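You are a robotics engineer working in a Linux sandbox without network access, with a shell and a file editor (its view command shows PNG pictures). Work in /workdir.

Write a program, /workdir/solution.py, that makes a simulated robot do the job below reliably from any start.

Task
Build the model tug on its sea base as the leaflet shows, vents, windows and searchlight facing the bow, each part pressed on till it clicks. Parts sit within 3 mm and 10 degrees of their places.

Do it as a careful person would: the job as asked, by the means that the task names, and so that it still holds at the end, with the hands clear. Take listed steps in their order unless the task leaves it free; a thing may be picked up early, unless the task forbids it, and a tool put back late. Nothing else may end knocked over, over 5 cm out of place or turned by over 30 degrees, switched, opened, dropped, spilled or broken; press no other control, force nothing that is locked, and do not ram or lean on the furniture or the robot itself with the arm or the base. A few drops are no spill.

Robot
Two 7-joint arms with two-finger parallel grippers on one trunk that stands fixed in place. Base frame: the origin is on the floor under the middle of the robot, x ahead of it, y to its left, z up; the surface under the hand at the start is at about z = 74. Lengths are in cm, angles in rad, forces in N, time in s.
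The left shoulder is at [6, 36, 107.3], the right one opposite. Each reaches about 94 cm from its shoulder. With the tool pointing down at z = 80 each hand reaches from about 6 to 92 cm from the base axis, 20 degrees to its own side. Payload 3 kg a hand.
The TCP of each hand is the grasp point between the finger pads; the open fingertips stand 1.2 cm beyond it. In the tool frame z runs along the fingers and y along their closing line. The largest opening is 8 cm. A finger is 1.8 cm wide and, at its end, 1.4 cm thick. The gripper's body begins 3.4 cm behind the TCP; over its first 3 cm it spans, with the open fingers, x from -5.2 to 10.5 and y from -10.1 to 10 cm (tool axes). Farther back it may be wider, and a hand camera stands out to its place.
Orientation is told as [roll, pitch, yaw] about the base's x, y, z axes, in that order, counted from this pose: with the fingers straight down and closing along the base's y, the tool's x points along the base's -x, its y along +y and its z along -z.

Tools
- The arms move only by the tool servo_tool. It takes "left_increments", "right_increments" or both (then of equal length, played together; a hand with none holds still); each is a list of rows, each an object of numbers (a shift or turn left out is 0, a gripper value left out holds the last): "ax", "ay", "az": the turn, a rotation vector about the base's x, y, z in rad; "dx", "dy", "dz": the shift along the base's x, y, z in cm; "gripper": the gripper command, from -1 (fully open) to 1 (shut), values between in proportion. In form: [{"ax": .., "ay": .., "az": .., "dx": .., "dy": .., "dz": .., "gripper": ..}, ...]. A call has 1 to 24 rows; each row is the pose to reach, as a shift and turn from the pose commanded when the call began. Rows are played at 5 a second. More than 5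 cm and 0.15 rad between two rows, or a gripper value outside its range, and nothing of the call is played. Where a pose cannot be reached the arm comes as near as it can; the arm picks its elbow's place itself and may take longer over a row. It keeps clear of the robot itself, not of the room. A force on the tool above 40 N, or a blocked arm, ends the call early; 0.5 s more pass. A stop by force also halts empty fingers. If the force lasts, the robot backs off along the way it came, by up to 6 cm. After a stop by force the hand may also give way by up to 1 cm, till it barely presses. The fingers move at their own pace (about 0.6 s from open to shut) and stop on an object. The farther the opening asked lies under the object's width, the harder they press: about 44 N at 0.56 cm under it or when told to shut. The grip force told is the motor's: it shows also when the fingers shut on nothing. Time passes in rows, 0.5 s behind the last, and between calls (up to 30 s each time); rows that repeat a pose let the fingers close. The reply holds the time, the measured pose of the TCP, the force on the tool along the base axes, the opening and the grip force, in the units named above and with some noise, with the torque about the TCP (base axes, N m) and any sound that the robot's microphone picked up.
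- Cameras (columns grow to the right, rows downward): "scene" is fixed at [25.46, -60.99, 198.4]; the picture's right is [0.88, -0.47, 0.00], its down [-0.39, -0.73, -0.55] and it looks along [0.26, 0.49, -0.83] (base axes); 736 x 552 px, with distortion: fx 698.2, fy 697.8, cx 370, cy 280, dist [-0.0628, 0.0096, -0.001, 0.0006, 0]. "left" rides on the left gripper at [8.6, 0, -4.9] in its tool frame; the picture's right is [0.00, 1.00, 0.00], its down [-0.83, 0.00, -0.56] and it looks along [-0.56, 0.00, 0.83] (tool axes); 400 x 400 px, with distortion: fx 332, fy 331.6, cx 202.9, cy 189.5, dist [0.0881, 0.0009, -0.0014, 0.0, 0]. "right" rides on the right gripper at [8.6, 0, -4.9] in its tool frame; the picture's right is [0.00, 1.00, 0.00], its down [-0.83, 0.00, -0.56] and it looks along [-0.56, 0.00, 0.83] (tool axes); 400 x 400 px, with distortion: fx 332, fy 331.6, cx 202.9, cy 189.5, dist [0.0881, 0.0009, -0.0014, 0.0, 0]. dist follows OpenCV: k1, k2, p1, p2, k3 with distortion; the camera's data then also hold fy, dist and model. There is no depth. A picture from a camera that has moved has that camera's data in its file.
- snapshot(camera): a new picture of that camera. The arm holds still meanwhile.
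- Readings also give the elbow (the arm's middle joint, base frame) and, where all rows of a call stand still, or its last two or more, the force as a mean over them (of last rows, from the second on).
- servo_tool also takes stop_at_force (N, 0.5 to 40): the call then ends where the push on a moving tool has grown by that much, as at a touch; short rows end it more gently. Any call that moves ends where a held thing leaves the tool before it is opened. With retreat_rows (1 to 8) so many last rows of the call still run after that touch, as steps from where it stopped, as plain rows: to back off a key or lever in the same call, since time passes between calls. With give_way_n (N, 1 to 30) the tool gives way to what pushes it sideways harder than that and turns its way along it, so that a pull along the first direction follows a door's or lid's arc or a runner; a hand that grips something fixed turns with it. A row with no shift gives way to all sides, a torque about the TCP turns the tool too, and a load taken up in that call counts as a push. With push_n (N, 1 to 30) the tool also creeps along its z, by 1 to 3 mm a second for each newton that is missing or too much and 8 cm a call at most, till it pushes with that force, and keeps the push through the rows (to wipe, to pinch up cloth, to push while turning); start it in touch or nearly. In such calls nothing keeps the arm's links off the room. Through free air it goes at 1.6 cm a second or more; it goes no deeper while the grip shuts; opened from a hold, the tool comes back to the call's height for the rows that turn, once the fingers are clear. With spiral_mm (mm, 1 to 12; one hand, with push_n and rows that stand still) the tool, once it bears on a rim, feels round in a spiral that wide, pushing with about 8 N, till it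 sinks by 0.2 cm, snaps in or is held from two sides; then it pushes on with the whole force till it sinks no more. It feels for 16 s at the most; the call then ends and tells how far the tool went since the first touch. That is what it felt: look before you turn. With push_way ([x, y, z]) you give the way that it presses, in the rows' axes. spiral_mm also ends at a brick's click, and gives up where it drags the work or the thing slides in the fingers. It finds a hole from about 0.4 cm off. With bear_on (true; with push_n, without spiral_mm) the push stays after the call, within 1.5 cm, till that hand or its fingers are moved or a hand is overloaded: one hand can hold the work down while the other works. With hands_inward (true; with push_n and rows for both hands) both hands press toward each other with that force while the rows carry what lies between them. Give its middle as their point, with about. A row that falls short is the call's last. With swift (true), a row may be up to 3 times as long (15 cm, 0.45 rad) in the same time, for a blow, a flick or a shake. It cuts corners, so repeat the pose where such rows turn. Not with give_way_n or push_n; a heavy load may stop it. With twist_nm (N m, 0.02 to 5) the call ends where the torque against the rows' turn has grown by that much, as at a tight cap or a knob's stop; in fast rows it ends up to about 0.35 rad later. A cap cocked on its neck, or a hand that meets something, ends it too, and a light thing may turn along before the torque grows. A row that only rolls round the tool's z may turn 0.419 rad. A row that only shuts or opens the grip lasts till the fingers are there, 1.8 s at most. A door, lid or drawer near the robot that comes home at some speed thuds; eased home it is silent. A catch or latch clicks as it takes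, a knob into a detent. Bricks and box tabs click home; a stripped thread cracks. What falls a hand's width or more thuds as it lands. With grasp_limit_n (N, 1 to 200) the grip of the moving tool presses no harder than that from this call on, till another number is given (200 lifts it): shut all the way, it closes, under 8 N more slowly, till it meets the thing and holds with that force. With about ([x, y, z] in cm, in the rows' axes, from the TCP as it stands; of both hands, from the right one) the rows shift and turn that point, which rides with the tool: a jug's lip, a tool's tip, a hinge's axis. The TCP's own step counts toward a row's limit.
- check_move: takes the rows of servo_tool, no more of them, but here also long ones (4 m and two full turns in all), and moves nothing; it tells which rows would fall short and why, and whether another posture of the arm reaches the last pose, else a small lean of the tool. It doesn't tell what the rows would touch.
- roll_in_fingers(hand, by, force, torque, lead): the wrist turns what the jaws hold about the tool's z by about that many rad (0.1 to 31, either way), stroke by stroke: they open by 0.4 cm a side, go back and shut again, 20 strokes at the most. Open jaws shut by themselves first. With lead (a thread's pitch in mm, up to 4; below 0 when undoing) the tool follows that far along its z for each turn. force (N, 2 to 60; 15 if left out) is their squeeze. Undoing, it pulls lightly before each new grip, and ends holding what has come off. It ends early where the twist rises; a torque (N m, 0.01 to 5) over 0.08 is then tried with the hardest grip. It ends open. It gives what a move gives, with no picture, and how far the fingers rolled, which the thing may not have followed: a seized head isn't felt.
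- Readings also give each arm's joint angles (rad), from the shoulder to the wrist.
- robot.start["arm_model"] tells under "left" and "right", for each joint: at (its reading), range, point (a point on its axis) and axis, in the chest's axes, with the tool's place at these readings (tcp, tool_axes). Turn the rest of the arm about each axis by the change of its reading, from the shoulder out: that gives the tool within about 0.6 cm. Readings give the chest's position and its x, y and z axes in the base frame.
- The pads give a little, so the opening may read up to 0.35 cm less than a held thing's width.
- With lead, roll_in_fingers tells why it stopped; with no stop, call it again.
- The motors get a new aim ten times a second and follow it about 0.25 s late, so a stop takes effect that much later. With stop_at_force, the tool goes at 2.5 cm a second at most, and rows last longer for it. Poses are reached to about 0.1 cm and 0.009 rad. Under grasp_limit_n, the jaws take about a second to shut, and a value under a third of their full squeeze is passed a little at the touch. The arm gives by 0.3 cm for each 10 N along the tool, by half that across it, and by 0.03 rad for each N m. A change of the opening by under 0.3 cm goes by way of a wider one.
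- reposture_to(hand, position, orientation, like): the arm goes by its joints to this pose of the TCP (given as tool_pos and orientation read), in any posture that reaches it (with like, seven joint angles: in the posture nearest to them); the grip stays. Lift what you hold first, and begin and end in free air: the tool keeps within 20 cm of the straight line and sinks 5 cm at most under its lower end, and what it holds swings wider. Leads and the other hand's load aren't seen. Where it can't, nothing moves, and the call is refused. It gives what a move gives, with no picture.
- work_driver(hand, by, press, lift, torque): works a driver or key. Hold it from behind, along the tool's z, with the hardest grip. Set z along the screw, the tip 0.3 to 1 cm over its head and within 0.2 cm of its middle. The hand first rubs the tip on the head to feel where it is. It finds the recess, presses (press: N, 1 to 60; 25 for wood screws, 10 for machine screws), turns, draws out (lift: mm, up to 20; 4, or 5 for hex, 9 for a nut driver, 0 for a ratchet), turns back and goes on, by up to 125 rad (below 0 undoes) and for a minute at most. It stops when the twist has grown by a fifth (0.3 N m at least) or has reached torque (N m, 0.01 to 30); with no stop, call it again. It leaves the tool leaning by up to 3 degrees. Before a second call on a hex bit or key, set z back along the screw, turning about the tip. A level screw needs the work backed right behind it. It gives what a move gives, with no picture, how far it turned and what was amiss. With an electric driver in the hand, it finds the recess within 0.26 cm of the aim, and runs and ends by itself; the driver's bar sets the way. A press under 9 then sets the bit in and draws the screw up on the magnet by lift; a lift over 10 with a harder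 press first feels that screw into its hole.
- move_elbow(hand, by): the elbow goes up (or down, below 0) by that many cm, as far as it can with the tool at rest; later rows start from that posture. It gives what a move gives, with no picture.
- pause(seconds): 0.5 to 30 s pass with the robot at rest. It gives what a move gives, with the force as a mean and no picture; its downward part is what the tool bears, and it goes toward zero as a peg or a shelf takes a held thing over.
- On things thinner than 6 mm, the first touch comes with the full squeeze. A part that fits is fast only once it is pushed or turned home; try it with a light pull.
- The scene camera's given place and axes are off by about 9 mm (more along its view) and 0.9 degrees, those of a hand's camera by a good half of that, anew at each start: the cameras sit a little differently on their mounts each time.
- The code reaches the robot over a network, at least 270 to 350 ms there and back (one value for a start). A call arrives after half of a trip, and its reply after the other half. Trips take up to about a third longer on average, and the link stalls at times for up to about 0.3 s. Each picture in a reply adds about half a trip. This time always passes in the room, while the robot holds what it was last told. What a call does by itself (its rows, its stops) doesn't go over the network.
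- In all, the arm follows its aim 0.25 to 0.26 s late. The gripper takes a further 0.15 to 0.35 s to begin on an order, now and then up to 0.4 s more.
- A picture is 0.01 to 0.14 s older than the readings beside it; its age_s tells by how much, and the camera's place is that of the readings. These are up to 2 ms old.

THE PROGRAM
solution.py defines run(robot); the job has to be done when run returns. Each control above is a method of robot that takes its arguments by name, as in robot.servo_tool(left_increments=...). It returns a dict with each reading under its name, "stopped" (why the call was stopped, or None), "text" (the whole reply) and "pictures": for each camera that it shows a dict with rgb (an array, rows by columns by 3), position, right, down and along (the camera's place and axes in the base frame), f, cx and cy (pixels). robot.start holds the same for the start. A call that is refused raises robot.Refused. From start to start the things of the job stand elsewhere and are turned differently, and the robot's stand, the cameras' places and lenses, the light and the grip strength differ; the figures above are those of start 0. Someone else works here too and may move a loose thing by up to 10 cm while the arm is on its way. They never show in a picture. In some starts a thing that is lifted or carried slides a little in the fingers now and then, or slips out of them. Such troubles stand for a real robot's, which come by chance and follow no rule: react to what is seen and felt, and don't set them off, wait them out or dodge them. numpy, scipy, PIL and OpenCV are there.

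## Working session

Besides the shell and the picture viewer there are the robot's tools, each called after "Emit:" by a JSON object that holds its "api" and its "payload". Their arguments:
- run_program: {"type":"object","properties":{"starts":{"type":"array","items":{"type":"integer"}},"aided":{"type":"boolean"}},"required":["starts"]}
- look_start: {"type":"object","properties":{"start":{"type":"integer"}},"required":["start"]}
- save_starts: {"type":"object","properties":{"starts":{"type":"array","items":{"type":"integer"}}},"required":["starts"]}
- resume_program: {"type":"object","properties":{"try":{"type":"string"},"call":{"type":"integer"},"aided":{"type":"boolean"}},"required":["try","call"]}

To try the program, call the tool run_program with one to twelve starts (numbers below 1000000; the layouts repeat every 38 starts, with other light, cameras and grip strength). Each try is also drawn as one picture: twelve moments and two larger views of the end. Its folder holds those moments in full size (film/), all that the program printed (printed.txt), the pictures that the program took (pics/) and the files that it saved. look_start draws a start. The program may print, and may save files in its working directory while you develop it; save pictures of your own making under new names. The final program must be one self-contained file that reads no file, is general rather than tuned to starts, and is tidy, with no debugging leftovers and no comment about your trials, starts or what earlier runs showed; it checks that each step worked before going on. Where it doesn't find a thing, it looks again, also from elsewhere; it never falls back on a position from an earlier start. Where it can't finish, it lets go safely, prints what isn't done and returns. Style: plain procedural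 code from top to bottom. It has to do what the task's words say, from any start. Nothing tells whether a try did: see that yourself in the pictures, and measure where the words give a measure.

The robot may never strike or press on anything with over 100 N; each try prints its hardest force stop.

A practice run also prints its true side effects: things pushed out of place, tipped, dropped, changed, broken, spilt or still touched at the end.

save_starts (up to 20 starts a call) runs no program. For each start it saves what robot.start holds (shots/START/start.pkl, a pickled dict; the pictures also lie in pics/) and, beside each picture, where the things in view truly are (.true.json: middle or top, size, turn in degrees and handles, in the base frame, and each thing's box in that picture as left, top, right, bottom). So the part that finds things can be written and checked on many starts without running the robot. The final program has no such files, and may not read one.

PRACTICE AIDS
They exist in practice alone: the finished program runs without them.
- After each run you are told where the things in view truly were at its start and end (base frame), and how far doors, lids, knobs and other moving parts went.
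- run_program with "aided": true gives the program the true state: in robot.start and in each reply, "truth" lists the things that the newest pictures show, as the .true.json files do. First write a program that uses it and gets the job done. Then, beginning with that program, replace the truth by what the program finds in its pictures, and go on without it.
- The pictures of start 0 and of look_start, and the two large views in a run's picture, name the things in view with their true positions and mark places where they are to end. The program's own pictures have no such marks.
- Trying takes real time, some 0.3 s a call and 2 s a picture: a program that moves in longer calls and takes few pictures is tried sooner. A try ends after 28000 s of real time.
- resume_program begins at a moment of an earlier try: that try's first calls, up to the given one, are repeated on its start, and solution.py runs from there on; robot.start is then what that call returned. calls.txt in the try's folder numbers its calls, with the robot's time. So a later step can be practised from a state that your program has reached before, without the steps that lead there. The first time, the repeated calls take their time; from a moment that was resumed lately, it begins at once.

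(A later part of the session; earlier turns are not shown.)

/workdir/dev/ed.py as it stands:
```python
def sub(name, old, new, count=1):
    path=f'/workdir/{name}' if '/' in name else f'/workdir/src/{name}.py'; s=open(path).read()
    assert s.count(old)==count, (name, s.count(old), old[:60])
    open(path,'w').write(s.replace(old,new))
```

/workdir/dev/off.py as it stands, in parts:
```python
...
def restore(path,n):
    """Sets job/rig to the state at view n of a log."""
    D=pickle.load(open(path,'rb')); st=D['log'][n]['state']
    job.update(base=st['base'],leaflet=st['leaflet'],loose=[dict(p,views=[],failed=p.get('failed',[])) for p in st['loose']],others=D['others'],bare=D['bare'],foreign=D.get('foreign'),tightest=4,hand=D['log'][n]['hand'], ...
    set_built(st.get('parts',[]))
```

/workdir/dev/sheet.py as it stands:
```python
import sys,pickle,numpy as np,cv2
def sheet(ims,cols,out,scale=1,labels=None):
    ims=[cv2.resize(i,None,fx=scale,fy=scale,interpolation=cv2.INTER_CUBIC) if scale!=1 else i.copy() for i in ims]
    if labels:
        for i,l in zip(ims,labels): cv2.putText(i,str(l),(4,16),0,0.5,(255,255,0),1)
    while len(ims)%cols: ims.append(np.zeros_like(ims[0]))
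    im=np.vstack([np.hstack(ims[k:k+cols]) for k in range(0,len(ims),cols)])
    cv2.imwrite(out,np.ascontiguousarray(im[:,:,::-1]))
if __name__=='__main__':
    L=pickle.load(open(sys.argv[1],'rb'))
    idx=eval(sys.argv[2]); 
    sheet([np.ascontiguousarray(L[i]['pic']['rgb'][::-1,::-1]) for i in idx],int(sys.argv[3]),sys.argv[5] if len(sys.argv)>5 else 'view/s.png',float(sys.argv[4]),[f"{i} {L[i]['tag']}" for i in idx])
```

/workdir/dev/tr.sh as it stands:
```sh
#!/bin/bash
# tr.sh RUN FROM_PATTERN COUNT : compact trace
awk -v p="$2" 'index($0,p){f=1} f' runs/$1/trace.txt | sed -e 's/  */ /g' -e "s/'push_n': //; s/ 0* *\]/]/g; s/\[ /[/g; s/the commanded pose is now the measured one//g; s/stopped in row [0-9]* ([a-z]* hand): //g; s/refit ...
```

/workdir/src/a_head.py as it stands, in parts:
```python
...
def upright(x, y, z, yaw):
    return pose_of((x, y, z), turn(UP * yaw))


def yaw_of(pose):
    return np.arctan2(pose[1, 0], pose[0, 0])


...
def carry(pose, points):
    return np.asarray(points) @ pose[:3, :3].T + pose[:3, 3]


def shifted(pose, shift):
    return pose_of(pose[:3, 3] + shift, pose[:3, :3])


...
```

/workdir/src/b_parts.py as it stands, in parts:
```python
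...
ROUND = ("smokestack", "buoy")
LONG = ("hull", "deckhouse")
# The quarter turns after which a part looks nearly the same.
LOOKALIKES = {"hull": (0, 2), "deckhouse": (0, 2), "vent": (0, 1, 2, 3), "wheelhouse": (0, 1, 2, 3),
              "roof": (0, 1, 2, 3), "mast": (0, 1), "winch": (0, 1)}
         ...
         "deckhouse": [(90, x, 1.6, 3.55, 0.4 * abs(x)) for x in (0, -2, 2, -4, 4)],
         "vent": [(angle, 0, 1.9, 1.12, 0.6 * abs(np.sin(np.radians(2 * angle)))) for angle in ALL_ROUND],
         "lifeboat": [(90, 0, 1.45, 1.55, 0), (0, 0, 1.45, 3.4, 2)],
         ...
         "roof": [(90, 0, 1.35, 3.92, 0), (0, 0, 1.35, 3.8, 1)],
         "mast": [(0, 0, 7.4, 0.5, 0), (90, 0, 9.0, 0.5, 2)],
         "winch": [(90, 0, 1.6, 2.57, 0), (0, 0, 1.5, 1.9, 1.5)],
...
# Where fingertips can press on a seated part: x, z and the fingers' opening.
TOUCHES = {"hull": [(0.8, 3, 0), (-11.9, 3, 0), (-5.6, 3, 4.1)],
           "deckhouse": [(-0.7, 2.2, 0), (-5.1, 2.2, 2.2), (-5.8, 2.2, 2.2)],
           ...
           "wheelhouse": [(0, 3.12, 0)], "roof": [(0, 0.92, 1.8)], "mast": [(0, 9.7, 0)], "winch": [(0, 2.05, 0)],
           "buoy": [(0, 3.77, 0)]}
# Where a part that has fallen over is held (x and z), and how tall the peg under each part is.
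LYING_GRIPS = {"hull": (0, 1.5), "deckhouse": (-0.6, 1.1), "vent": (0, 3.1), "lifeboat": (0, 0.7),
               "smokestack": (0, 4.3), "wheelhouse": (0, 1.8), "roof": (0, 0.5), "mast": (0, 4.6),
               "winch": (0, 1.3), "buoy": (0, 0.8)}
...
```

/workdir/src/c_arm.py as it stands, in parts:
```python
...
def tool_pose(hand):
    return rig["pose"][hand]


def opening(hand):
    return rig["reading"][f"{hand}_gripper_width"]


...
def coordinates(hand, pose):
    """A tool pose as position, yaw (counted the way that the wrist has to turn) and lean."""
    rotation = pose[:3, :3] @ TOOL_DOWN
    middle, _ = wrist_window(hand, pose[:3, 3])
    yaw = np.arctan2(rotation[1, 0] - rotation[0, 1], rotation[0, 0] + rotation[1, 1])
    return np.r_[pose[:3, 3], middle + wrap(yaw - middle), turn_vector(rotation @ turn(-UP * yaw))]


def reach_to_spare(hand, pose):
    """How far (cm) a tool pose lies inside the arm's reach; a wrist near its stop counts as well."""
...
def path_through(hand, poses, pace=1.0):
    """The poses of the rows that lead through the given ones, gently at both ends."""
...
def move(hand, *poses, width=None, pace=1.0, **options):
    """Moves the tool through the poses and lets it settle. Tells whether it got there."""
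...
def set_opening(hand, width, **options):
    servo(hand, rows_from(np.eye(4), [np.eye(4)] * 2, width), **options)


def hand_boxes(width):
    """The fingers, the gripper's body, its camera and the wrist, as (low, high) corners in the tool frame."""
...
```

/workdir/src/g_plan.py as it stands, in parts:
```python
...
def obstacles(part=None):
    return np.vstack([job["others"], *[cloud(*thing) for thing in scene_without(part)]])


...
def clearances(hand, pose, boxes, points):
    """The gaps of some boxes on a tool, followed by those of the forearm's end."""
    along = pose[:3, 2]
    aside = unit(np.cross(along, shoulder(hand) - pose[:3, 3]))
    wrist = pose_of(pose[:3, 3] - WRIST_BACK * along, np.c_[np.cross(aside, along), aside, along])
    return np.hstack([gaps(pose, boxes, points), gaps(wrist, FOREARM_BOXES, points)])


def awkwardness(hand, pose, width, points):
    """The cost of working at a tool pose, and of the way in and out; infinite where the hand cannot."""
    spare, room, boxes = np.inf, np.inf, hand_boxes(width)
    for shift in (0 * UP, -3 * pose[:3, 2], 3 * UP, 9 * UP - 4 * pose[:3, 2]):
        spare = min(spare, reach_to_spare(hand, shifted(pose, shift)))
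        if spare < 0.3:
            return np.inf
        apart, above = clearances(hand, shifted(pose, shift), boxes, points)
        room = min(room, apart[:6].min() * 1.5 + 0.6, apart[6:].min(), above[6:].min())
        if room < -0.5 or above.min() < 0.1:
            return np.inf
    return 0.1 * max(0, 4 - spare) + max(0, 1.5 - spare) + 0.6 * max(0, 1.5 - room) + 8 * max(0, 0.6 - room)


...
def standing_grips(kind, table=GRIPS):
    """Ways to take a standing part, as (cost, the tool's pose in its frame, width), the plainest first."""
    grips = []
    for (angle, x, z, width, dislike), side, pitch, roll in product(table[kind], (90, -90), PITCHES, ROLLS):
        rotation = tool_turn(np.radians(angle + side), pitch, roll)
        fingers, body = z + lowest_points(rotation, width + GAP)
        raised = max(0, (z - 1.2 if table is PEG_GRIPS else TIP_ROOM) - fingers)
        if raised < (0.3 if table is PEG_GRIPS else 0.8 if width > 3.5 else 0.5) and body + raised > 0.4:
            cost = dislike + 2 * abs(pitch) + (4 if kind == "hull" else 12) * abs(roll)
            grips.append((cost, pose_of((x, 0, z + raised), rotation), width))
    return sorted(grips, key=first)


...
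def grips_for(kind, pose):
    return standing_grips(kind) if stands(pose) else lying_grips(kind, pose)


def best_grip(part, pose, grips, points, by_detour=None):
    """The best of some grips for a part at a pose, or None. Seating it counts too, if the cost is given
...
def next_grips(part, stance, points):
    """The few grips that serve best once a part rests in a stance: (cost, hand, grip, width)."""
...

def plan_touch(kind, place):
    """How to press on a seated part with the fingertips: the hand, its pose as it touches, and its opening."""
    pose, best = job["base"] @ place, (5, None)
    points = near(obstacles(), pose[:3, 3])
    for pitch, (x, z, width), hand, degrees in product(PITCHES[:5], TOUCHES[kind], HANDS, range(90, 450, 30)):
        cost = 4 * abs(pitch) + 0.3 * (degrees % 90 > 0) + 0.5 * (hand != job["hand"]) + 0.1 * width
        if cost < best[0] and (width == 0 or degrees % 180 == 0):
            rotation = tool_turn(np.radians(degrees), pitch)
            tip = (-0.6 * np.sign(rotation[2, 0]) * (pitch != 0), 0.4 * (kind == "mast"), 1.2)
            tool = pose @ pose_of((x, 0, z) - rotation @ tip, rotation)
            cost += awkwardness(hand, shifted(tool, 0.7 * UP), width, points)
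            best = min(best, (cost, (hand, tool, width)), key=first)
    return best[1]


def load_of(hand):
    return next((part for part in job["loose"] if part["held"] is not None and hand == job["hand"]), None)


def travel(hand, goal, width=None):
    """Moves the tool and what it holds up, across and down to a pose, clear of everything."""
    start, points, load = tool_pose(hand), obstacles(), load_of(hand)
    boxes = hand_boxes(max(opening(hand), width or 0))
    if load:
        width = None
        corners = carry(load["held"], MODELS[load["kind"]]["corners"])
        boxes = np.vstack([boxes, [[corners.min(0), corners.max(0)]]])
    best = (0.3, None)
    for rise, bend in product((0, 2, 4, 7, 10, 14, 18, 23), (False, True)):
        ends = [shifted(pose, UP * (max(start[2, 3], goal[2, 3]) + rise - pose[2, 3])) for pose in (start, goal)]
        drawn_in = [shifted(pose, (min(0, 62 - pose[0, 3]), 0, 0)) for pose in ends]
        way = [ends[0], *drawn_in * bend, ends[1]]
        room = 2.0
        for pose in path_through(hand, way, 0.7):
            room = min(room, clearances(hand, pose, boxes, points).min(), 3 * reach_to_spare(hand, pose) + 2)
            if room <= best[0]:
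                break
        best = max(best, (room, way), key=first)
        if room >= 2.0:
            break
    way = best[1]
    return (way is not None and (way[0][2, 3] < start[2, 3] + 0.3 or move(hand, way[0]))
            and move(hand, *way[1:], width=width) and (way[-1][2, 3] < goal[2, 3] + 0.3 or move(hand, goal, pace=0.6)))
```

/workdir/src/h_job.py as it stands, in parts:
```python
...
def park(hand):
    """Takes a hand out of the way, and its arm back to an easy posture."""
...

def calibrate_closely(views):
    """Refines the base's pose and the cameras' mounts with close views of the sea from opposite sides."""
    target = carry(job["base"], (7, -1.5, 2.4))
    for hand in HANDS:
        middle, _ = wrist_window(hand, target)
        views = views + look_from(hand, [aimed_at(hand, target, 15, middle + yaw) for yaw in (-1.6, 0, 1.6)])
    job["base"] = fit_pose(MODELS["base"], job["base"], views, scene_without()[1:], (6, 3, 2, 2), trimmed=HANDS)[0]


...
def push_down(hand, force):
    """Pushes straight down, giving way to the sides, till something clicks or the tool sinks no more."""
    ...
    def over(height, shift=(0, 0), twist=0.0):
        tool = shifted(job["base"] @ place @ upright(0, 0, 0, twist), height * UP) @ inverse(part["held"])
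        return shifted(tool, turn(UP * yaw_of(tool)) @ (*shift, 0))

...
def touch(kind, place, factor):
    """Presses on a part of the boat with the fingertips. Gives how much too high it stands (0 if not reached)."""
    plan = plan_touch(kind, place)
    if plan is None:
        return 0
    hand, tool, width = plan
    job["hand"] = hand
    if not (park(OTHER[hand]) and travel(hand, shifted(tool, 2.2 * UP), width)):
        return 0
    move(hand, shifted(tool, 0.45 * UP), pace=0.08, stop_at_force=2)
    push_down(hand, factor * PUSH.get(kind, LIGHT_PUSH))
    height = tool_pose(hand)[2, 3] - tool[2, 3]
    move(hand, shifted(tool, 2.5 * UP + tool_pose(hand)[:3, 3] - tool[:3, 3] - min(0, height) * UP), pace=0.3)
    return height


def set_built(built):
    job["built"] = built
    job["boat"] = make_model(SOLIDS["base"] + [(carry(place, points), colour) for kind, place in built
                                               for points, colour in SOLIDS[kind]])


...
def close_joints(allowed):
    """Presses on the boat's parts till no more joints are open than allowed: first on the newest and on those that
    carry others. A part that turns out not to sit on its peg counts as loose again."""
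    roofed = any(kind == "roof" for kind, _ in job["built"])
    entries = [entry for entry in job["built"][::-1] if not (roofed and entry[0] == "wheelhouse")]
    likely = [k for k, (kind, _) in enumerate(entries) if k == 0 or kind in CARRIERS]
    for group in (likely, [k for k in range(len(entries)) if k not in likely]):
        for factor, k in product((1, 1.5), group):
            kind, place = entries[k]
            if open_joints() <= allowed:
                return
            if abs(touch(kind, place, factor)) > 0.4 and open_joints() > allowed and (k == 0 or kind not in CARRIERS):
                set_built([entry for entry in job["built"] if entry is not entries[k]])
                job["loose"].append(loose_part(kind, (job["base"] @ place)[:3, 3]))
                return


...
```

```bash
cd /workdir; dev/tr.sh 029_start11 "== vent" 75 190
```

```text
138 383 fit_part =========== vent
138 383 grasp [48.63 7.77 74.] y132.2 t0.0 left cost 1.0 w1.12 [48.63 7.77 75.9] y-123 l[0. -0.]
142 391 recheck True #40 share 0.65 cert 0.64 [48.66 7.74 74.] y133.8 t0.0 | err [0.06 0.04 0.02] y-1.2 tilt 0
146 401 held #41 share 0.88 w1.18 [-0.1 0.1 1.95] | err [0.01 -0.14 0.01] y0.1 tilt 1
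147 404 press_on to [64.42 4.95 83.55] y15 l[-0. 0.]
151 413 held #42 share [0.56, 0.54, 0.39] w1.18 [-0.1 0.1 2.03] | err [0.11 0.1 -0.11] y-0.4 tilt 2
151 413 boat True #[42] share 0.71 [62.18 3.04 74.] y-89.9 t0.0 | err [-0.06 0.15 0.05] y0.1 tilt 0
154 422 > servo l {3} [64.44, 5.17, 83.56] F [-0.1, 0.4, 4.7] w 1.18 ['heard: snap']
154 422 push_down 3 z83.56 [64.44 5.17] F[-0.1, 0.4, 4.7] open -1
154 422 press_on True
156 427 fit_part True
156 427 fit_part =========== vent
156 427 grasp [66.61 -33.23 74.] y148.9 t0.0 right cost 6.0 w1.12 [66.61 -33.23 76.29] y-94 l[-21. 16.]
162 448 recheck True #43 share 0.77 cert 0.66 [66.6 -33.23 74.] y148.9 t0.0 | err [0.1 -0.03 0.02] y1.9 tilt 0
166 457 held #44 share 0.09 w1.22 [0.79 0.59 1.97] | err [0.02 0.13 -0.21] y-5.1 tilt 17
167 460 press_on to [62.33 5.17 83.8] y27 l[-3. -26.]
172 471 held #45 share [0.36, 0.39, 0.17] w1.21 [0.79 0.59 1.97] | err [0.03 0. -0.26] y-6.1 tilt 18
172 471 boat True #[45] share 0.85 [62.27 2.96 74.] y-89.6 t0.0 | err [0.04 0.07 0.05] y0.4 tilt 0
173 474 > servo r {'stop_at_force': 5} [62.24, 5.27, 85.8] F [-0.6, 0.9, 0.9] w 1.21 the force on the tool changed by as much as was asked; the commanded pose now lies on the row's line, as 
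173 474 move short right [62.41 5.09 84.78] y27 l[-2. -26.] at [62.24 5.27 85.8] y27 l[-3. -26.] q [0.39 0.66 0.29 1.79 -0.99 0.56 0.94]
174 476 > servo r {'stop_at_force': 5} [62.23, 5.15, 85.77] F [0.0, -0.2, 0.8] w 1.21 the force on the tool changed by as much as was asked; the commanded pose now lies on the row's line, as
174 476 move short right [62.28 5.01 84.78] y27 l[-2. -26.] at [62.23 5.15 85.77] y27 l[-3. -26.] q [0.4 0.65 0.28 1.8 -1. 0.56 0.95]
175 477 > servo r {'stop_at_force': 5} [62.18, 5.13, 85.74] F [-0.3, 0.1, -0.1] w 1.21 the force on the tool changed by as much as was asked; the commanded pose now lies on the row's line, a
175 477 move short right [62.54 5.17 84.78] y27 l[-2. -26.] at [62.18 5.13 85.74] y27 l[-2. -26.] q [0.39 0.65 0.28 1.8 -0.99 0.55 0.94]
176 479 > servo r {'stop_at_force': 5} [62.21, 5.12, 85.76] F [-0.5, 0.0, 0.3] w 1.21 the force on the tool changed by as much as was asked; the commanded pose now lies on the row's line, as
176 479 move short right [62.49 4.96 84.78] y27 l[-2. -26.] at [62.21 5.12 85.76] y28 l[-2. -26.] q [0.39 0.65 0.28 1.8 -0.99 0.55 0.94]
177 480 > servo r {'stop_at_force': 5} [62.22, 5.12, 85.78] F [0.2, -0.4, 1.4] w 1.21 the force on the tool changed by as much as was asked; the commanded pose now lies on the row's line, as
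177 480 move short right [62.34 5.22 84.78] y27 l[-2. -26.] at [62.22 5.12 85.78] y28 l[-2. -26.] q [0.39 0.65 0.28 1.8 -0.99 0.55 0.93]
178 482 > servo r {'stop_at_force': 5} [62.22, 5.15, 85.78] F [-1.3, 1.0, 0.1] w 1.21 the force on the tool changed by as much as was asked; the commanded pose now lies on the row's line, as
178 482 move short right [62.42 5.09 84.78] y31 l[-1. -26.] at [62.22 5.15 85.78] y29 l[-2. -27.] q [0.39 0.65 0.28 1.81 -1. 0.53 0.93]
179 484 > servo r {'stop_at_force': 5} [62.24, 5.05, 85.79] F [0.4, -0.1, 0.6] w 1.21 the force on the tool changed by as much as was asked; the commanded pose now lies on the row's line, as
179 484 move short right [62.41 5.09 84.78] y23 l[-4. -26.] at [62.24 5.05 85.79] y27 l[-3. -26.] q [0.4 0.65 0.28 1.8 -0.99 0.55 0.95]
180 486 > servo r {'stop_at_force': 5} [62.16, 5.12, 85.71] F [-0.3, -0.4, 0.2] w 1.21 the force on the tool changed by as much as was asked; the commanded pose now lies on the row's line, a
180 486 move short right [62.42 5.09 84.78] y36 l[1. -26.] at [62.16 5.12 85.71] y29 l[-2. -26.] q [0.39 0.65 0.28 1.81 -0.99 0.53 0.92]
181 487 > servo r {'stop_at_force': 5} [62.22, 5.1, 85.76] F [-0.4, -0.3, 1.4] w 1.21 the force on the tool changed by as much as was asked; the commanded pose now lies on the row's line, as
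181 487 move short right [62.4 5.09 84.78] y19 l[-6. -26.] at [62.22 5.1 85.76] y27 l[-3. -26.] q [0.4 0.65 0.27 1.8 -0.99 0.55 0.95]
182 489 > servo r {'stop_at_force': 5} [62.15, 5.08, 85.68] F [-1.2, -0.7, 0.6] w 1.21 the force on the tool changed by as much as was asked; the commanded pose now lies on the row's line, a
182 489 move short right [62.16 4.94 84.78] y27 l[-2. -26.] at [62.15 5.08 85.68] y27 l[-2. -26.] q [0.4 0.65 0.28 1.8 -0.98 0.55 0.94]
183 490 > servo r {'stop_at_force': 5} [62.22, 5.09, 85.69] F [0.1, -0.3, 1.4] w 1.21 the force on the tool changed by as much as was asked; the commanded pose now lies on the row's line, as
183 490 move short right [62.67 5.24 84.78] y27 l[-2. -26.] at [62.22 5.09 85.69] y27 l[-2. -26.] q [0.4 0.65 0.28 1.8 -0.98 0.55 0.94]
184 492 > servo r {'stop_at_force': 5} [62.24, 5.09, 85.7] F [-0.3, 0.8, 1.9] w 1.21 the force on the tool changed by as much as was asked; the commanded pose now lies on the row's line, as 
184 492 move short right [62.34 4.82 84.78] y27 l[-2. -26.] at [62.24 5.09 85.7] y27 l[-3. -26.] q [0.4 0.65 0.27 1.8 -0.99 0.55 0.94]
185 493 > servo r {'stop_at_force': 5} [62.23, 5.08, 85.69] F [-1.4, 0.0, 0.7] w 1.21 the force on the tool changed by as much as was asked; the commanded pose now lies on the row's line, as
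185 493 move short right [62.49 5.36 84.78] y27 l[-2. -26.] at [62.23 5.08 85.69] y27 l[-3. -26.] q [0.4 0.65 0.27 1.8 -0.98 0.55 0.93]
186 495 > servo r {'stop_at_force': 5} [62.24, 5.07, 85.7] F [-0.1, -0.7, 1.2] w 1.21 the force on the tool changed by as much as was asked; the commanded pose now lies on the row's line, as
186 495 move short right [62.14 5.16 84.78] y27 l[-2. -26.] at [62.24 5.07 85.7] y28 l[-2. -26.] q [0.4 0.65 0.27 1.8 -0.99 0.55 0.93]
187 496 > servo r {'stop_at_force': 5} [62.29, 5.09, 85.74] F [-1.2, -0.1, 1.9] w 1.21 the force on the tool changed by as much as was asked; the commanded pose now lies on the row's line, a
187 496 move short right [62.69 5.02 84.78] y27 l[-2. -26.] at [62.29 5.09 85.74] y28 l[-2. -26.] q [0.4 0.65 0.27 1.8 -0.98 0.55 0.93]
188 498 press_on False
188 498 press_on to [62.41 5.09 83.8] y27 l[-2. -26.]
192 504 held #46 share [0.46, 0.43, 0.34] w1.21 [0.7 0.54 1.73] | err [-0.01 -0.04 0.04] y-6.8 tilt 18
192 504 boat True #[46] share 0.88 [62.3 3.01 74.] y-89.8 t0.0 | err [0.06 0.12 0.05] y0.2 tilt 0
193 507 > servo r {'stop_at_force': 5} [62.47, 5.2, 85.91] F [0.1, 0.5, 1.7] w 1.21 the force on the tool changed by as much as was asked; the commanded pose now lies on the row's line, as f
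193 507 move short right [62.45 5.14 84.52] y27 l[-2. -26.] at [62.47 5.2 85.91] y27 l[-2. -26.] q [0.42 0.65 0.26 1.8 -0.97 0.54 0.93]
194 508 > servo r {'stop_at_force': 5} [62.38, 5.16, 85.88] F [0.3, -0.1, -0.1] w 1.21 the force on the tool changed by as much as was asked; the commanded pose now lies on the row's line, a
194 508 move short right [62.32 5.06 84.52] y27 l[-2. -26.] at [62.38 5.16 85.88] y27 l[-2. -26.] q [0.42 0.65 0.25 1.8 -0.97 0.54 0.93]
195 510 > servo r {'stop_at_force': 5} [62.43, 5.18, 85.9] F [0.3, 0.4, 0.9] w 1.21 the force on the tool changed by as much as was asked; the commanded pose now lies on the row's line, as f
195 510 move short right [62.58 5.21 84.52] y27 l[-2. -26.] at [62.43 5.18 85.9] y27 l[-2. -26.] q [0.42 0.65 0.25 1.8 -0.97 0.54 0.93]
196 511 > servo r {'stop_at_force': 5} [62.46, 5.15, 85.92] F [-0.6, 0.0, 1.0] w 1.21 the force on the tool changed by as much as was asked; the commanded pose now lies on the row's line, as
196 511 move short right [62.52 5.01 84.52] y27 l[-2. -26.] at [62.46 5.15 85.92] y27 l[-3. -26.] q [0.42 0.65 0.25 1.8 -0.97 0.54 0.93]
197 513 > servo r {'stop_at_force': 5} [62.45, 5.16, 85.91] F [-1.0, 0.6, 0.1] w 1.21 the force on the tool changed by as much as was asked; the commanded pose now lies on the row's line, as
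197 513 move short right [62.37 5.27 84.52] y27 l[-2. -26.] at [62.45 5.16 85.91] y27 l[-3. -26.] q [0.42 0.65 0.25 1.8 -0.97 0.54 0.93]
198 514 > servo r {'stop_at_force': 5} [62.41, 5.13, 85.89] F [-0.6, -0.5, 0.7] w 1.21 the force on the tool changed by as much as was asked; the commanded pose now lies on the row's line, a
198 514 move short right [62.45 5.14 84.52] y31 l[-1. -26.] at [62.41 5.13 85.89] y28 l[-2. -27.] q [0.42 0.65 0.25 1.8 -0.98 0.53 0.92]
199 516 > servo r {'stop_at_force': 5} [62.44, 5.14, 85.92] F [0.4, -0.2, 0.3] w 1.21 the force on the tool changed by as much as was asked; the commanded pose now lies on the row's line, as
199 516 move short right [62.44 5.14 84.52] y23 l[-4. -26.] at [62.44 5.14 85.92] y27 l[-3. -26.] q [0.42 0.65 0.25 1.8 -0.96 0.54 0.93]
200 518 > servo r {'stop_at_force': 5} [62.43, 5.15, 85.9] F [-1.2, 0.5, -0.1] w 1.21 the force on the tool changed by as much as was asked; the commanded pose now lies on the row's line, as
200 518 move short right [62.46 5.14 84.52] y35 l[1. -26.] at [62.43 5.15 85.9] y28 l[-2. -26.] q [0.42 0.65 0.25 1.8 -0.97 0.53 0.91]
201 520 > servo r {'stop_at_force': 5} [62.42, 5.15, 85.88] F [-0.3, -1.0, -0.1] w 1.21 the force on the tool changed by as much as was asked; the commanded pose now lies on the row's line, 
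201 520 move short right [62.44 5.14 84.52] y19 l[-6. -26.] at [62.42 5.15 85.88] y27 l[-3. -26.] q [0.42 0.65 0.25 1.8 -0.95 0.55 0.93]
202 521 > servo r {'stop_at_force': 5} [62.35, 5.11, 85.8] F [-0.3, 0.3, 0.8] w 1.21 the force on the tool changed by as much as was asked; the commanded pose now lies on the row's line, as 
202 521 move short right [62.19 4.99 84.52] y27 l[-2. -26.] at [62.35 5.11 85.8] y26 l[-3. -26.] q [0.43 0.65 0.24 1.8 -0.96 0.54 0.94]
203 523 > servo r {'stop_at_force': 5} [62.37, 5.07, 85.8] F [-0.9, 1.0, -0.1] w 1.21 the force on the tool changed by as much as was asked; the commanded pose now lies on the row's line, as
203 523 move short right [62.71 5.29 84.52] y27 l[-2. -26.] at [62.37 5.07 85.8] y27 l[-3. -26.] q [0.42 0.65 0.25 1.8 -0.95 0.55 0.92]
204 524 > servo r {'stop_at_force': 5} [62.38, 5.07, 85.85] F [0.2, -1.0, -0.4] w 1.21 the force on the tool changed by as much as was asked; the commanded pose now lies on the row's line, a
```

```bash
cd /workdir; for s in 2 6 11 16; do echo "#### $s"; grep -n -B3 "heard:.*pop" runs/029_start$s/trace.txt | sed -e 's/  */ /g' -e "s/the commanded pose.*//" | cut -c1-150 | head -24; done; echo; grep -h " refit_held" runs/029*/trace.txt runs/019*/trace.txt | awk '$NF>3' | sed -e 's/  */ /g' | cut -c1-140 | head -30
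```

```text
#### 2
65-152 396 > servo r {'push_n': 3} [62.49, 0.27, 83.42] F [-1.4, -1.4, 3.0] w 1.18 ['heard: snap']
66-152 396 push_down -> 3 z83.42 [62.49 0.27] F[-1.4, -1.4, 3.0] open -1
67-152 396 press_on -> True
68:153 397 > servo r {} [62.48, 0.31, 83.45] F [0.5, -0.1, 3.8] w 2.35 ['heard: pop']
#### 6
46-119 322 > servo r {'push_n': 3} [50.04, 0.75, 83.55] F [-0.3, -0.8, 2.7] w 1.19 ['heard: snap']
47-119 322 push_down -> 3 z83.55 [50.04 0.75] F[-0.3, -0.8, 2.7] open -1
48-119 322 press_on -> True
49:120 324 > servo r {} [50.05, 0.72, 83.56] F [-0.3, -0.5, 2.7] w 2.37 ['heard: pop']
--
113-239 650 refit_boat -> True #[55] share 0.74 [49.43 3.82 74. ] y146.6 t0.0 | err [-0.04 0.05 0.05] y-0.4 tilt 0
114-241 658 press_on -> True
115-243 662 fit_part -> True
116:249 680 > servo l {'push_n': 2} [44.54, 5.6, 86.49] F [-0.5, 0.4, 2.0] w 1.83 ['heard: snap, pop']
--
181-417 1124 push_down -> 6 z82.86 [53.06 0.06] F[0.2, -1.2, 5.5] open 1
182-418 1126 touch -> deckhouse 0.06 open 1
183-424 1141 push_down -> 10 z80.63 [58.66 -3.77] F[0.7, -0.2, 10.7] open 1
184:425 1143 > servo l {} [58.52, -3.63, 82.57] F [0.8, 0.5, 0.4] w 0.03 ['heard: pop, pop']
#### 11
87-181 487 move -> short right [62.4 5.09 84.78] y19 l[ -6. -26.] at [62.22 5.1 85.76] y27 l[ -3. -26.] q [ 0.4 0.65 0.27 1.8 -0.99 0.55 0.95]
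88-182 489 > servo r {'stop_at_force': 5} [62.15, 5.08, 85.68] F [-1.2, -0.7, 0.6] w 1.21 stopped in row 3 (right hand): the force on the tool changed
89-182 489 move -> short right [62.16 4.94 84.78] y27 l[ -2. -26.] at [62.15 5.08 85.68] y27 l[ -2. -26.] q [ 0.4 0.65 0.28 1.8 -0.98 0.55 0.94]
90:183 490 > servo r {'stop_at_force': 5} [62.22, 5.09, 85.69] F [0.1, -0.3, 1.4] w 1.21 stopped in row 2 (right hand): the force on the tool changed 
--
101-188 498 press_on to [62.41 5.09 83.8 ] y27 l[ -2. -26.]
102-192 504 refit_held -> #46 share [0.46, 0.43, 0.34] w1.21 [0.7 0.54 1.73] | err [-0.01 -0.04 0.04] y-6.8 tilt 18
103-192 504 refit_boat -> True #[46] share 0.88 [62.3 3.01 74. ] y-89.8 t0.0 | err [0.06 0.12 0.05] y0.2 tilt 0
104:193 507 > servo r {'stop_at_force': 5} [62.47, 5.2, 85.91] F [0.1, 0.5, 1.7] w 1.21 stopped in row 2 (right hand): the force on the tool changed b
--
121-201 520 move -> short right [62.44 5.14 84.52] y19 l[ -6. -26.] at [62.42 5.15 85.88] y27 l[ -3. -26.] q [ 0.42 0.65 0.25 1.8 -0.95 0.55 0.93]
122-202 521 > servo r {'stop_at_force': 5} [62.35, 5.11, 85.8] F [-0.3, 0.3, 0.8] w 1.21 stopped in row 2 (right hand): the force on the tool changed 
123-202 521 move -> short right [62.19 4.99 84.52] y27 l[ -2. -26.] at [62.35 5.11 85.8 ] y26 l[ -3. -26.] q [ 0.43 0.65 0.24 1.8 -0.96 0.54 0.94]
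124:203 523 > servo r {'stop_at_force': 5} [62.37, 5.07, 85.8] F [-0.9, 1.0, -0.1] w 1.21 stopped in row 2 (right hand): the force on the tool changed
--
161-258 649 > servo r {'push_n': 3} [63.39, 8.04, 83.0] F [-1.5, 1.3, 1.7] w 1.41 ['heard: snap']
162-258 649 push_down -> 3 z83.00 [63.39 8.04] F[-1.5, 1.3, 1.7] open -1
163-258 649 press_on -> True
164:259 650 > servo r {} [63.43, 7.94, 82.89] F [0.2, 0.4, 0.2] w 2.62 ['heard: pop']
--
192-321 828 > servo r {'push_n': 3} [63.32, -2.23, 83.68] F [-2.0, 0.2, 3.6] w 3.32 ['heard: snap']
193-321 828 push_down -> 3 z83.68 [63.32 -2.23] F[-2.0, 0.2, 3.6] open -1
194-321 828 press_on -> True
195:322 830 > servo r {} [63.31, -2.22, 83.57] F [-0.3, 0.4, 0.9] w 4.55 ['heard: pop']
#### 16
49-141 420 press_on to [63.31 7.58 80.93] y96 l[0. 0.]
50-146 430 refit_held -> #45 share [0.72, 0.7, 0.56] w3.58 [ 0.13 -0.16 1.47] | err [ 0.02 -0.08 0. ] y0.0 tilt 0
51-147 430 line_up -> True share 0.82
52:150 440 > servo r {'push_n': 6} [63.43, 7.64, 80.95] F [-1.2, -0.5, 3.4] w 3.58 ['heard: snap, pop']
--
87-233 640 > servo r {'push_n': 4.5} [62.24, 9.67, 83.56] F [-0.4, -1.3, 3.7] w 1.21 ['heard: snap']
88-233 640 push_down -> 4.5 z83.56 [62.24 9.67] F[-0.4, -1.3, 3.7] open -1
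89-233 640 press_on -> True
90:234 642 > servo r {} [62.18, 9.65, 83.6] F [-1.9, -0.8, 1.3] w 2.38 ['heard: pop']
--
158-384 1052 move -> short right [63.79 2.66 86.34] y96 l[-3. -0.] at [63.76 2.64 86.58] y96 l[-3. 0.] q [ 0.19 0.78 0.5 1.56 -0.47 0.95 -0.81]
159-387 1060 press_on -> True
160-389 1064 fit_part -> True
161:393 1074 > servo r {'push_n': 2} [63.96, 2.47, 86.49] F [-0.7, 0.5, 2.0] w 1.82 ['heard: snap, pop']

114 304 refit_held -> #35 share 0.09 w1.17 [0.74 0.2 2.04] | err [-0.1 -0.27 -0.2 ] y4.7 tilt 7
120 320 refit_held -> #36 share [0.22, 0.29, 0.16] w1.17 [0.74 0.2 2.04] | err [-0.01 0.12 -0.11] y4.6 tilt 8
166 457 refit_held -> #44 share 0.09 w1.22 [0.79 0.59 1.97] | err [ 0.02 0.13 -0.21] y-5.1 tilt 17
172 471 refit_held -> #45 share [0.36, 0.39, 0.17] w1.21 [0.79 0.59 1.97] | err [ 0.03 0. -0.26] y-6.1 tilt 18
192 504 refit_held -> #46 share [0.46, 0.43, 0.34] w1.21 [0.7 0.54 1.73] | err [-0.01 -0.04 0.04] y-6.8 tilt 18
212 540 refit_held -> #47 share [0.3, 0.26, 0.27] w1.21 [0.7 0.54 1.73] | err [-0.07 0.08 0.01] y-7.9 tilt 18
116 304 refit_held -> #36 share [0.37, 0.55, 0.19] w1.16 [0.36 0.04 1.96] | err [ 0.1 0.04 -0.07] y2.2 tilt 4
 76 220 refit_held -> #27 share [0.54, 0.45, 0.49] w5.53 [-0.17 -0.27 2.33] | err [-0.05 0.03 0.14] y-0.0 tilt 4
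```

```bash
cd /workdir; grep -c "stop_at_force': 5" runs/029*/trace.txt runs/019*/trace.txt runs/020*/trace.txt; grep -h " grasp \[" runs/029*/trace.txt | sed -e 's/  */ /g' | awk '{print}' | grep -o "cost.*" | awk '{printf "%s %s %s; ", $2,$3,$(NF-1) $NF} END{print ""}'
```

```text
runs/029_start1/trace.txt:0
runs/029_start11/trace.txt:30
runs/029_start16/trace.txt:0
runs/029_start2/trace.txt:0
runs/029_start3/trace.txt:0
runs/029_start5/trace.txt:0
runs/029_start6/trace.txt:0
runs/029_start7/trace.txt:0
runs/019_start0/trace.txt:0
runs/019_start1/trace.txt:0
runs/019_start13/trace.txt:0
runs/019_start16/trace.txt:0
runs/019_start2/trace.txt:0
runs/019_start3/trace.txt:0
runs/019_start4/trace.txt:0
runs/019_start5/trace.txt:0
runs/019_start6/trace.txt:0
runs/019_start7/trace.txt:0
runs/020_start0/trace.txt:0
runs/020_start1/trace.txt:0
runs/020_start7/trace.txt:0
3.2 w5.50 -1.-15.]; 0.5 w3.55 l[-0.-0.]; 6.4 w1.12 l[-33.28.]; 6.7 w1.12 l[-21.11.]; 0.6 w1.12 l[-0.-0.]; 6.9 w3.40 0.-0.]; 0.5 w1.55 l[0.0.]; 2.0 w2.25 l[-11.-2.]; 1.3 w3.35 l[-0.-0.]; 4.3 w3.92 0.-0.]; 0.5 w3.92 l[0.0.]; 2.3 w0.50 0.-0.]; 1.6 w2.57 6.-21.]; 4.0 w2.30 11.-19.]; 7.6 w5.60 1.-15.]; 0.3 w5.60 l[0.0.]; 0.3 w3.55 l[-0.-0.]; 1.0 w1.12 0.-0.]; 6.0 w1.12 l[-21.16.]; 0.7 w1.12 l[0.0.]; 0.6 w1.55 l[-0.-0.]; 1.8 w2.25 0.-0.]; 0.9 w3.35 l[-0.-0.]; 1.0 w3.92 l[-8.7.]; 2.0 w0.50 l[-0.0.]; 1.3 w2.57 0.-0.]; 3.1 w2.30 -4.-22.]; 0.8 w2.85 l[-0.0.]; 1.4 w5.60 0.-8.]; 4.8 w3.55 l[10.5.]; 1.5 w3.55 l[0.0.]; 1.3 w1.12 l[0.0.]; 2.3 w1.12 l[-20.-9.]; 3.4 w1.55 l[9.7.]; 0.6 w1.55 l[0.0.]; 1.8 w2.25 0.-0.]; 2.4 w3.35 l[-0.-0.]; 4.3 w3.92 l[0.0.]; 0.2 w3.92 l[0.0.]; 2.1 w0.50 l[0.0.]; 0.5 w2.57 0.-0.]; 3.0 w2.30 l[-7.21.]; 2.2 w5.60 3.-15.]; 0.3 w3.55 0.-0.]; 0.7 w1.12 l[-0.0.]; 5.5 w1.12 l[-22.-3.]; 0.6 w1.12 l[0.0.];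 12.8 w3.40 l[-32.4.]; 0.5 w1.55 l[0.0.]; 1.7 w2.25 l[0.0.]; 4.5 w3.35 l[0.0.]; 1.2 w3.35 l[0.0.]; 0.3 w3.92 l[-0.-0.]; 1.9 w0.50 l[-0.0.]; 5.2 w2.57 5.10.]; 0.8 w2.57 l[0.0.]; 3.1 w2.30 0.-22.]; 1.2 w5.60 1.-8.]; 0.4 w3.55 l[-0.-0.]; 1.6 w1.12 l[-10.-5.]; 1.0 w1.12 l[-0.0.]; 0.5 w1.55 0.-0.]; 0.5 w1.55 0.-0.]; 1.8 w2.25 l[-0.0.]; 0.5 w3.35 l[0.0.]; 0.4 w3.92 l[-0.-0.]; 4.5 w0.50 -5.-10.]; 0.4 w2.57 l[-0.-0.]; 5.7 w2.30 18.-13.]; 2.5 w2.30 l[-11.-41.]; 1.5 w5.60 l[-0.-8.]; 0.2 w3.55 l[-0.-0.]; 1.7 w1.12 0.-0.]; 5.7 w1.12 l[-18.-12.]; 0.9 w1.12 l[0.0.]; 0.4 w1.55 l[-0.-0.]; 1.8 w2.25 l[-0.-0.]; 0.6 w3.35 l[0.0.]; 0.5 w3.92 l[6.9.]; 2.0 w0.50 l[-0.-0.]; 0.4 w2.57 l[-0.-0.]; 3.1 w2.30 -4.-22.]; 2.1 w5.60 -0.-15.]; 0.3 w3.55 l[0.0.]; 5.8 w1.12 -4.-10.]; 3.5 w1.12 -1.-22.]; 4.1 w1.55 14.-29.]; 1.7 w2.25 0.-0.]; 0.8 w3.35 l[0.0.]; 0.2 w3.92 l[-0.-0.]; 2.0 w0.50 l[-0.-0.]; 0.3 w2.57 l[-0.0.]; 3.2 w2.30 -1.-22.]; 
```

```bash
cd /workdir; cp -r src src_029; cat > /tmp/e1.py <<'EOF'
exec(open('/workdir/dev/ed.py').read())
s=open('/workdir/src/g_plan.py').read()
i=s.index('def travel(hand, goal, width=None):')
s=s[:i]+'''def plan_way(hand, goal, boxes, may_rise):
    """The corners of a way up, across and down to a pose on which some boxes on the tool stay clear; or None."""
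    start, points, best = tool_pose(hand), obstacles(), (0.3, None)
    for rise, bend in product((0, 2, 4, 7, 10, 14, 18, 23, -3, -6, -10, -15, -30), (False, True)):
        level = max(start[2, 3], goal[2, 3]) + rise
        ends = [shifted(start, UP * max(0, level - start[2, 3]) * may_rise),
                shifted(goal, UP * max(0, level - goal[2, 3]))]
        drawn_in = [shifted(pose, (min(0, 62 - pose[0, 3]), 0, 0)) for pose in ends]
        way, room = [ends[0], *drawn_in * bend, ends[1]], 2.0
        for pose in way[:1] * int(ends[0][2, 3] > start[2, 3]) + path_through(hand, way, 0.7):
            room = min(room, clearances(hand, pose, boxes, points).min(), 3 * reach_to_spare(hand, pose) + 1.2)
            if room <= best[0]:
                break
        best = max(best, (room, way), key=first)
        if room >= 2.0:
            break
    return best[1]


def travel(hand, goal, width=None):
    """Moves the tool and what it holds to a pose, clear of everything. Tells whether it got there."""
    boxes, load = hand_boxes(max(opening(hand), width or 0)), load_of(hand)
    if load:
        width = None
        corners = carry(load["held"], MODELS[load["kind"]]["corners"])
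        boxes = np.vstack([boxes, [[corners.min(0), corners.max(0)]]])
    for may_rise in (True, False):
        way = plan_way(hand, goal, boxes, may_rise)
        if way is not None and (way[0][2, 3] < tool_pose(hand)[2, 3] + 0.3 or move(hand, way[0])):
            return move(hand, *way[1:], width=width) and (way[-1][2, 3] < goal[2, 3] + 0.3
                                                          or move(hand, goal, pace=0.6))
    return False
'''
open('/workdir/src/g_plan.py','w').write(s)
EOF
python3 /tmp/e1.py; cat dev/off.py; cat dev/t13.py
```

```text
import pickle,sys,glob,time,os
import numpy as np
np.set_printoptions(precision=3,suppress=True,linewidth=170)
sys.path.insert(0,'/workdir/dev')
from sheet import sheet
for f in sorted(glob.glob('/workdir/src/*.py')): exec(compile(open(f).read(),f,'exec'))
KIND={'model sea base':'base','model hull':'hull','deckhouse':'deckhouse','wheelhouse':'wheelhouse','wheelhouse roof':'roof','cowl vent':'vent','model smokestack':'smokestack','lifeboat':'lifeboat','model winch':'winch','model mast':'mast','model buoy':'buoy'}
def load(path):
    D=pickle.load(open(path,'rb'))
    rig.update(start=D['start'],mount=D['mount'],trim=D.get('trim') or {h:np.eye(4) for h in HANDS},reading=dict(D['start']),heard=[],table={},pose={})
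    T={}
    for v in D['log']:
        for t in v.get('truth') or []:
            if t['name'] in KIND and not any(k==KIND[t['name']] and np.hypot(*(p[:2,3]-t['centre'][:2]))<1 for k,p in T.values()):
                T[len(T)]=(KIND[t['name']],upright(*t['centre'][:2],74,np.radians(t['yaw'])))
    return D['log'],list(T.values())
def flip(im): return np.ascontiguousarray(im[::-1,::-1])
def overlay(v,scene,w=None,at=None,sc=2,others=()):
    im=cv2.resize(np.clip(v['rgb']*1.2,0,255).astype(np.uint8),None,fx=sc,fy=sc,interpolation=cv2.INTER_CUBIC)
    for m,p in scene:
        px=visible_edges(m,p,v,others,2)[1]
        for u in ((px+0.5)*sc-0.5).round().astype(int): im[u[1],u[0]]=(0,255,0)
    if w:
        c=(project(v,at)*sc).clip(w*sc,(400-w)*sc).astype(int); im=im[c[1]-w*sc:c[1]+w*sc,c[0]-w*sc:c[0]+w*sc]
    return flip(im)

def restore(path,n):
    """Sets job/rig to the state at view n of a log."""
    D=pickle.load(open(path,'rb')); st=D['log'][n]['state']
    job.update(base=st['base'],leaflet=st['leaflet'],loose=[dict(p,views=[],failed=p.get('failed',[])) for p in st['loose']],others=D['others'],bare=D['bare'],foreign=D.get('foreign'),tightest=4,hand=D['log'][n]['hand'],seat=STEPS[0][2])
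    set_built(st.get('parts',[]))
exec(open('/workdir/dev/off.py').read())
def T_(h,p): c=coordinates(h,p); return f"{h[0]} y{np.degrees(c[3]):.0f} l{np.degrees(c[4:6]).round(0)}"
for s in sys.argv[1:]:
    path=f'runs/{s}/log.pkl'; log,T=load(path); restore(path,[i for i,v in enumerate(log) if v['tag']=='fit_part' or v['tag']=='grasp'][0])
    for name,kind,seat in STEPS:
        job['seat']=seat
        part=[p for p in job['loose'] if p['kind']==kind][0]; t=time.time()
        if part['pose'] is None: print(name,'unknown')
        else:
            plan=best_grip(part,part['pose'],grips_for(kind,part['pose']),obstacles(part),True)
            print(f"{name:14s} "+(f"{plan['cost']:.1f} {T_(plan['hand'],part['pose']@plan['grip'])}" if plan else 'None'),f"{time.time()-t:.1f}s")
        place=upright(*seat,0); set_built([*job['built'],(kind,place)]); job['loose']=[p for p in job['loose'] if p is not part]
```

```bash
cd /workdir; cat > /tmp/e2.py <<'EOF'
exec(open('/workdir/dev/ed.py').read())
sub('b_parts','''"vent": [(angle, 0, 1.9, 1.12,''','''"vent": [(angle, 0, 2.05, 1.12,''')
sub('b_parts','''"mast": [(0, 0, 7.4, 0.5, 0), (90, 0, 9.0, 0.5, 2)],''','''"mast": [(0, 0, 7.4, 0.5, 0), *[(angle, 0, 9.0, 0.5, 2) for angle in range(0, 180, 30)]],''')
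sub('b_parts','''(-11.9, 3, 0)''','''(-12.1, 3, 0)''')
sub('b_parts','''LONG = ("hull", "deckhouse")
''','''LONG = ("hull", "deckhouse")
SLENDER = ("vent", "smokestack", "mast")  # these line up with the pads, so the closing line has to be level
''')
sub('b_parts','''           "buoy": [(0, 3.77, 0)]}
''','''           "buoy": [(0, 3.77, 0)]}
# With its roof on, the wheelhouse is pinched from both sides instead.
PINCH = [(0, 0.5, 5.0)]
''')
sub('g_plan','''    for (angle, x, z, width, dislike), side, pitch, roll in product(table[kind], (90, -90), PITCHES, ROLLS):
''','''    rolls = ROLLS[:1] if kind in SLENDER else ROLLS
    for (angle, x, z, width, dislike), side, pitch, roll in product(table[kind], (90, -90), PITCHES, rolls):
''')
sub('g_plan','''apart[:6].min() * 1.5 + 0.6''','''apart[:6].min() * 4 - 0.2''')
sub('g_plan','''def plan_touch(kind, place):
    """How to press on a seated part with the fingertips: the hand, its pose as it touches, and its opening."""''','''def plan_touch(kind, place, spots):
    """How to reach one of some spots of a seated part with the fingertips: the hand, its pose and its opening."""''')
sub('g_plan','''product(PITCHES[:5], TOUCHES[kind], HANDS''','''product(PITCHES[:5], spots, HANDS''')
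sub('h_job','''    plan = plan_touch(kind, place)
    if plan is None:
        return 0
    hand, tool, width = plan
    job["hand"] = hand
    if not (park(OTHER[hand]) and travel(hand, shifted(tool, 2.2 * UP), width)):
        return 0
    move(hand, shifted(tool, 0.45 * UP), pace=0.08, stop_at_force=2)
    push_down(hand, factor * PUSH.get(kind, LIGHT_PUSH))
    height = tool_pose(hand)[2, 3] - tool[2, 3]
    move(hand, shifted(tool, 2.5 * UP + tool_pose(hand)[:3, 3] - tool[:3, 3] - min(0, height) * UP), pace=0.3)
    return height
''','''    pinching = kind == "wheelhouse" and any(other == "roof" for other, _ in job["built"])
    plan = plan_touch(kind, place, PINCH if pinching else TOUCHES[kind])
    if plan is None:
        return 0
    hand, tool, width = plan
    job["hand"], over = hand, shifted(tool, (3.6 if pinching else 2.2) * UP)
    if not (park(OTHER[hand]) and travel(hand, over, width)):
        return 0
    arrived = move(hand, tool if pinching else shifted(tool, 0.45 * UP), pace=0.08, stop_at_force=2)
    if pinching and arrived:
        set_opening(hand, 0, grasp_limit_n=15)
    push_down(hand, factor * PUSH.get(kind, LIGHT_PUSH))
    height = tool_pose(hand)[2, 3] - tool[2, 3]
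    if pinching:
        set_opening(hand, width)
    move(hand, shifted(tool_pose(hand), (over[2, 3] + 0.3 - tool_pose(hand)[2, 3]) * UP), pace=0.3)
    return 0 if pinching else height
''')
sub('h_job','''    roofed = any(kind == "roof" for kind, _ in job["built"])
    entries = [entry for entry in job["built"][::-1] if not (roofed and entry[0] == "wheelhouse")]
''','''    entries = job["built"][::-1]
''')
EOF
python3 /tmp/e2.py; cat > dev/t28.py <<'EOF'
exec(open('/workdir/dev/off.py').read())
def T_(h,p): c=coordinates(h,p); return f"{h[0]} y{np.degrees(c[3]):.0f} l{np.degrees(c[4:6]).round(0)}".replace('  ',' ')
for s in sys.argv[1:]:
    path=f'runs/{s}/log.pkl'; log,T=load(path); restore(path,[i for i,v in enumerate(log) if v['tag'] in('fit_part','grasp','calibrate_closely')][-1 if 'start3' in s and '029' in s else 6])
    print('##',s,job['base'][:2,3],np.degrees(yaw_of(job['base'])).round())
    out=[]
    for name,kind,seat in STEPS:
        job['seat']=seat
        part=[p for p in job['loose'] if p['kind']==kind][0]; t=time.time(); part.setdefault('baffled',0)
        for job["tightest"] in (4, 6, 8, 10):
            by_detour = REGRIP + next_grips(dict(part, socket=True), np.eye(4), obstacles(part))[0][0]
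            if by_detour < HOPELESS: break
        plan=None if part['pose'] is None else best_grip(part,part['pose'],grips_for(kind,part['pose']),obstacles(part),by_detour)
        place=upright(*seat,0); set_built([*job['built'],(kind,place)]); job['loose']=[p for p in job['loose'] if p is not part]
        out.append(f"{kind[:4]} {by_detour-REGRIP:.1f}/"+(f"{plan['cost']:.1f}" if plan else 'None' if part['pose'] is not None else '?'))
        if kind in('roof','buoy'):
            miss=[k for k,p in job['built'] if plan_touch(k,p,PINCH if k=='wheelhouse' else TOUCHES[k]) is None]
            out.append(f"untouchable {miss}")
    print(' | '.join(out))
EOF
export OPENBLAS_NUM_THREADS=1; (python3 dev/t28.py 029_start1 029_start2 029_start5 029_start6 > /tmp/a.txt 2>&1 &  python3 dev/t28.py 029_start7 029_start11 029_start16 029_start3 > /tmp/b.txt 2>&1; wait); cat /tmp/a.txt /tmp/b.txt
```

```text
## 029_start1 [ 49.18  -11.619] -89.0
hull 0.6/3.5 | deck 0.3/0.5 | vent 0.6/11.6 | vent 0.6/0.7 | life 0.4/? | smok 1.5/1.9 | whee 0.4/1.3 | roof 0.0/4.3 | untouchable [] | mast 1.5/2.2 | winc 0.1/1.7 | buoy 2.0/4.1 | untouchable []
## 029_start2 [62.177 -1.91 ] -90.0
hull 0.0/2.3 | deck 0.1/0.2 | vent 0.6/0.8 | vent 0.6/5.6 | life 0.4/13.0 | smok 1.5/1.6 | whee 0.4/4.5 | roof 0.0/0.3 | untouchable [] | mast 1.5/1.7 | winc 0.1/5.1 | buoy 2.0/3.1 | untouchable []
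## 029_start5 [55.338  3.541] 5.0
hull 0.0/1.1 | deck 0.1/0.3 | vent 0.6/1.4 | vent 0.6/1.6 | life 0.4/2.6 | smok 1.5/1.7 | whee 0.4/0.5 | roof 0.0/0.4 | untouchable [] | mast 1.5/4.2 | winc 0.1/0.3 | buoy 2.0/5.8 | untouchable []
## 029_start6 [49.51   3.883] 147.0
hull 0.0/1.4 | deck 0.1/0.1 | vent 0.6/1.8 | vent 0.6/5.8 | life 0.4/0.5 | smok 1.5/1.7 | whee 0.4/0.6 | roof 0.0/0.5 | untouchable [] | mast 1.5/1.9 | winc 0.1/0.3 | buoy 1.9/3.1 | untouchable []
## 029_start7 [49.83  -0.623] 171.0
hull 0.0/2.3 | deck 0.1/0.2 | vent 0.6/5.3 | vent 0.6/? | life 0.4/5.1 | smok 1.5/1.6 | whee 0.4/0.8 | roof 0.0/0.2 | untouchable [] | mast 1.5/1.8 | winc 0.1/0.2 | buoy 1.9/3.2 | untouchable []
## 029_start11 [62.208  3.018] -90.0
hull 0.0/7.6 | deck 0.1/0.2 | vent 0.6/0.9 | vent 0.6/7.3 | life 0.4/0.7 | smok 1.5/1.7 | whee 0.4/0.9 | roof 0.0/1.0 | untouchable [] | mast 1.5/1.9 | winc 0.1/1.2 | buoy 1.9/3.1 | untouchable []
## 029_start16 [62.298  7.337] -84.0
hull 0.0/None | deck 0.1/4.7 | vent 0.6/1.2 | vent 0.6/6.1 | life 0.4/3.6 | smok 1.5/1.7 | whee 0.4/2.4 | roof 0.0/4.3 | untouchable [] | mast 1.5/2.0 | winc 0.1/0.4 | buoy 1.9/3.1 | untouchable []
## 029_start3 [66.881 -9.107] -87.0
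hull 0.0/1.4 | deck 0.1/1.7 | vent 0.6/0.9 | vent 0.6/0.8 | life 0.4/None | smok 1.5/1.5 | whee 0.4/3.1 | roof 0.0/1.4 | untouchable [] | mast 1.5/3.3 | winc 0.1/3.3 | buoy 2.0/6.4 | untouchable []
```

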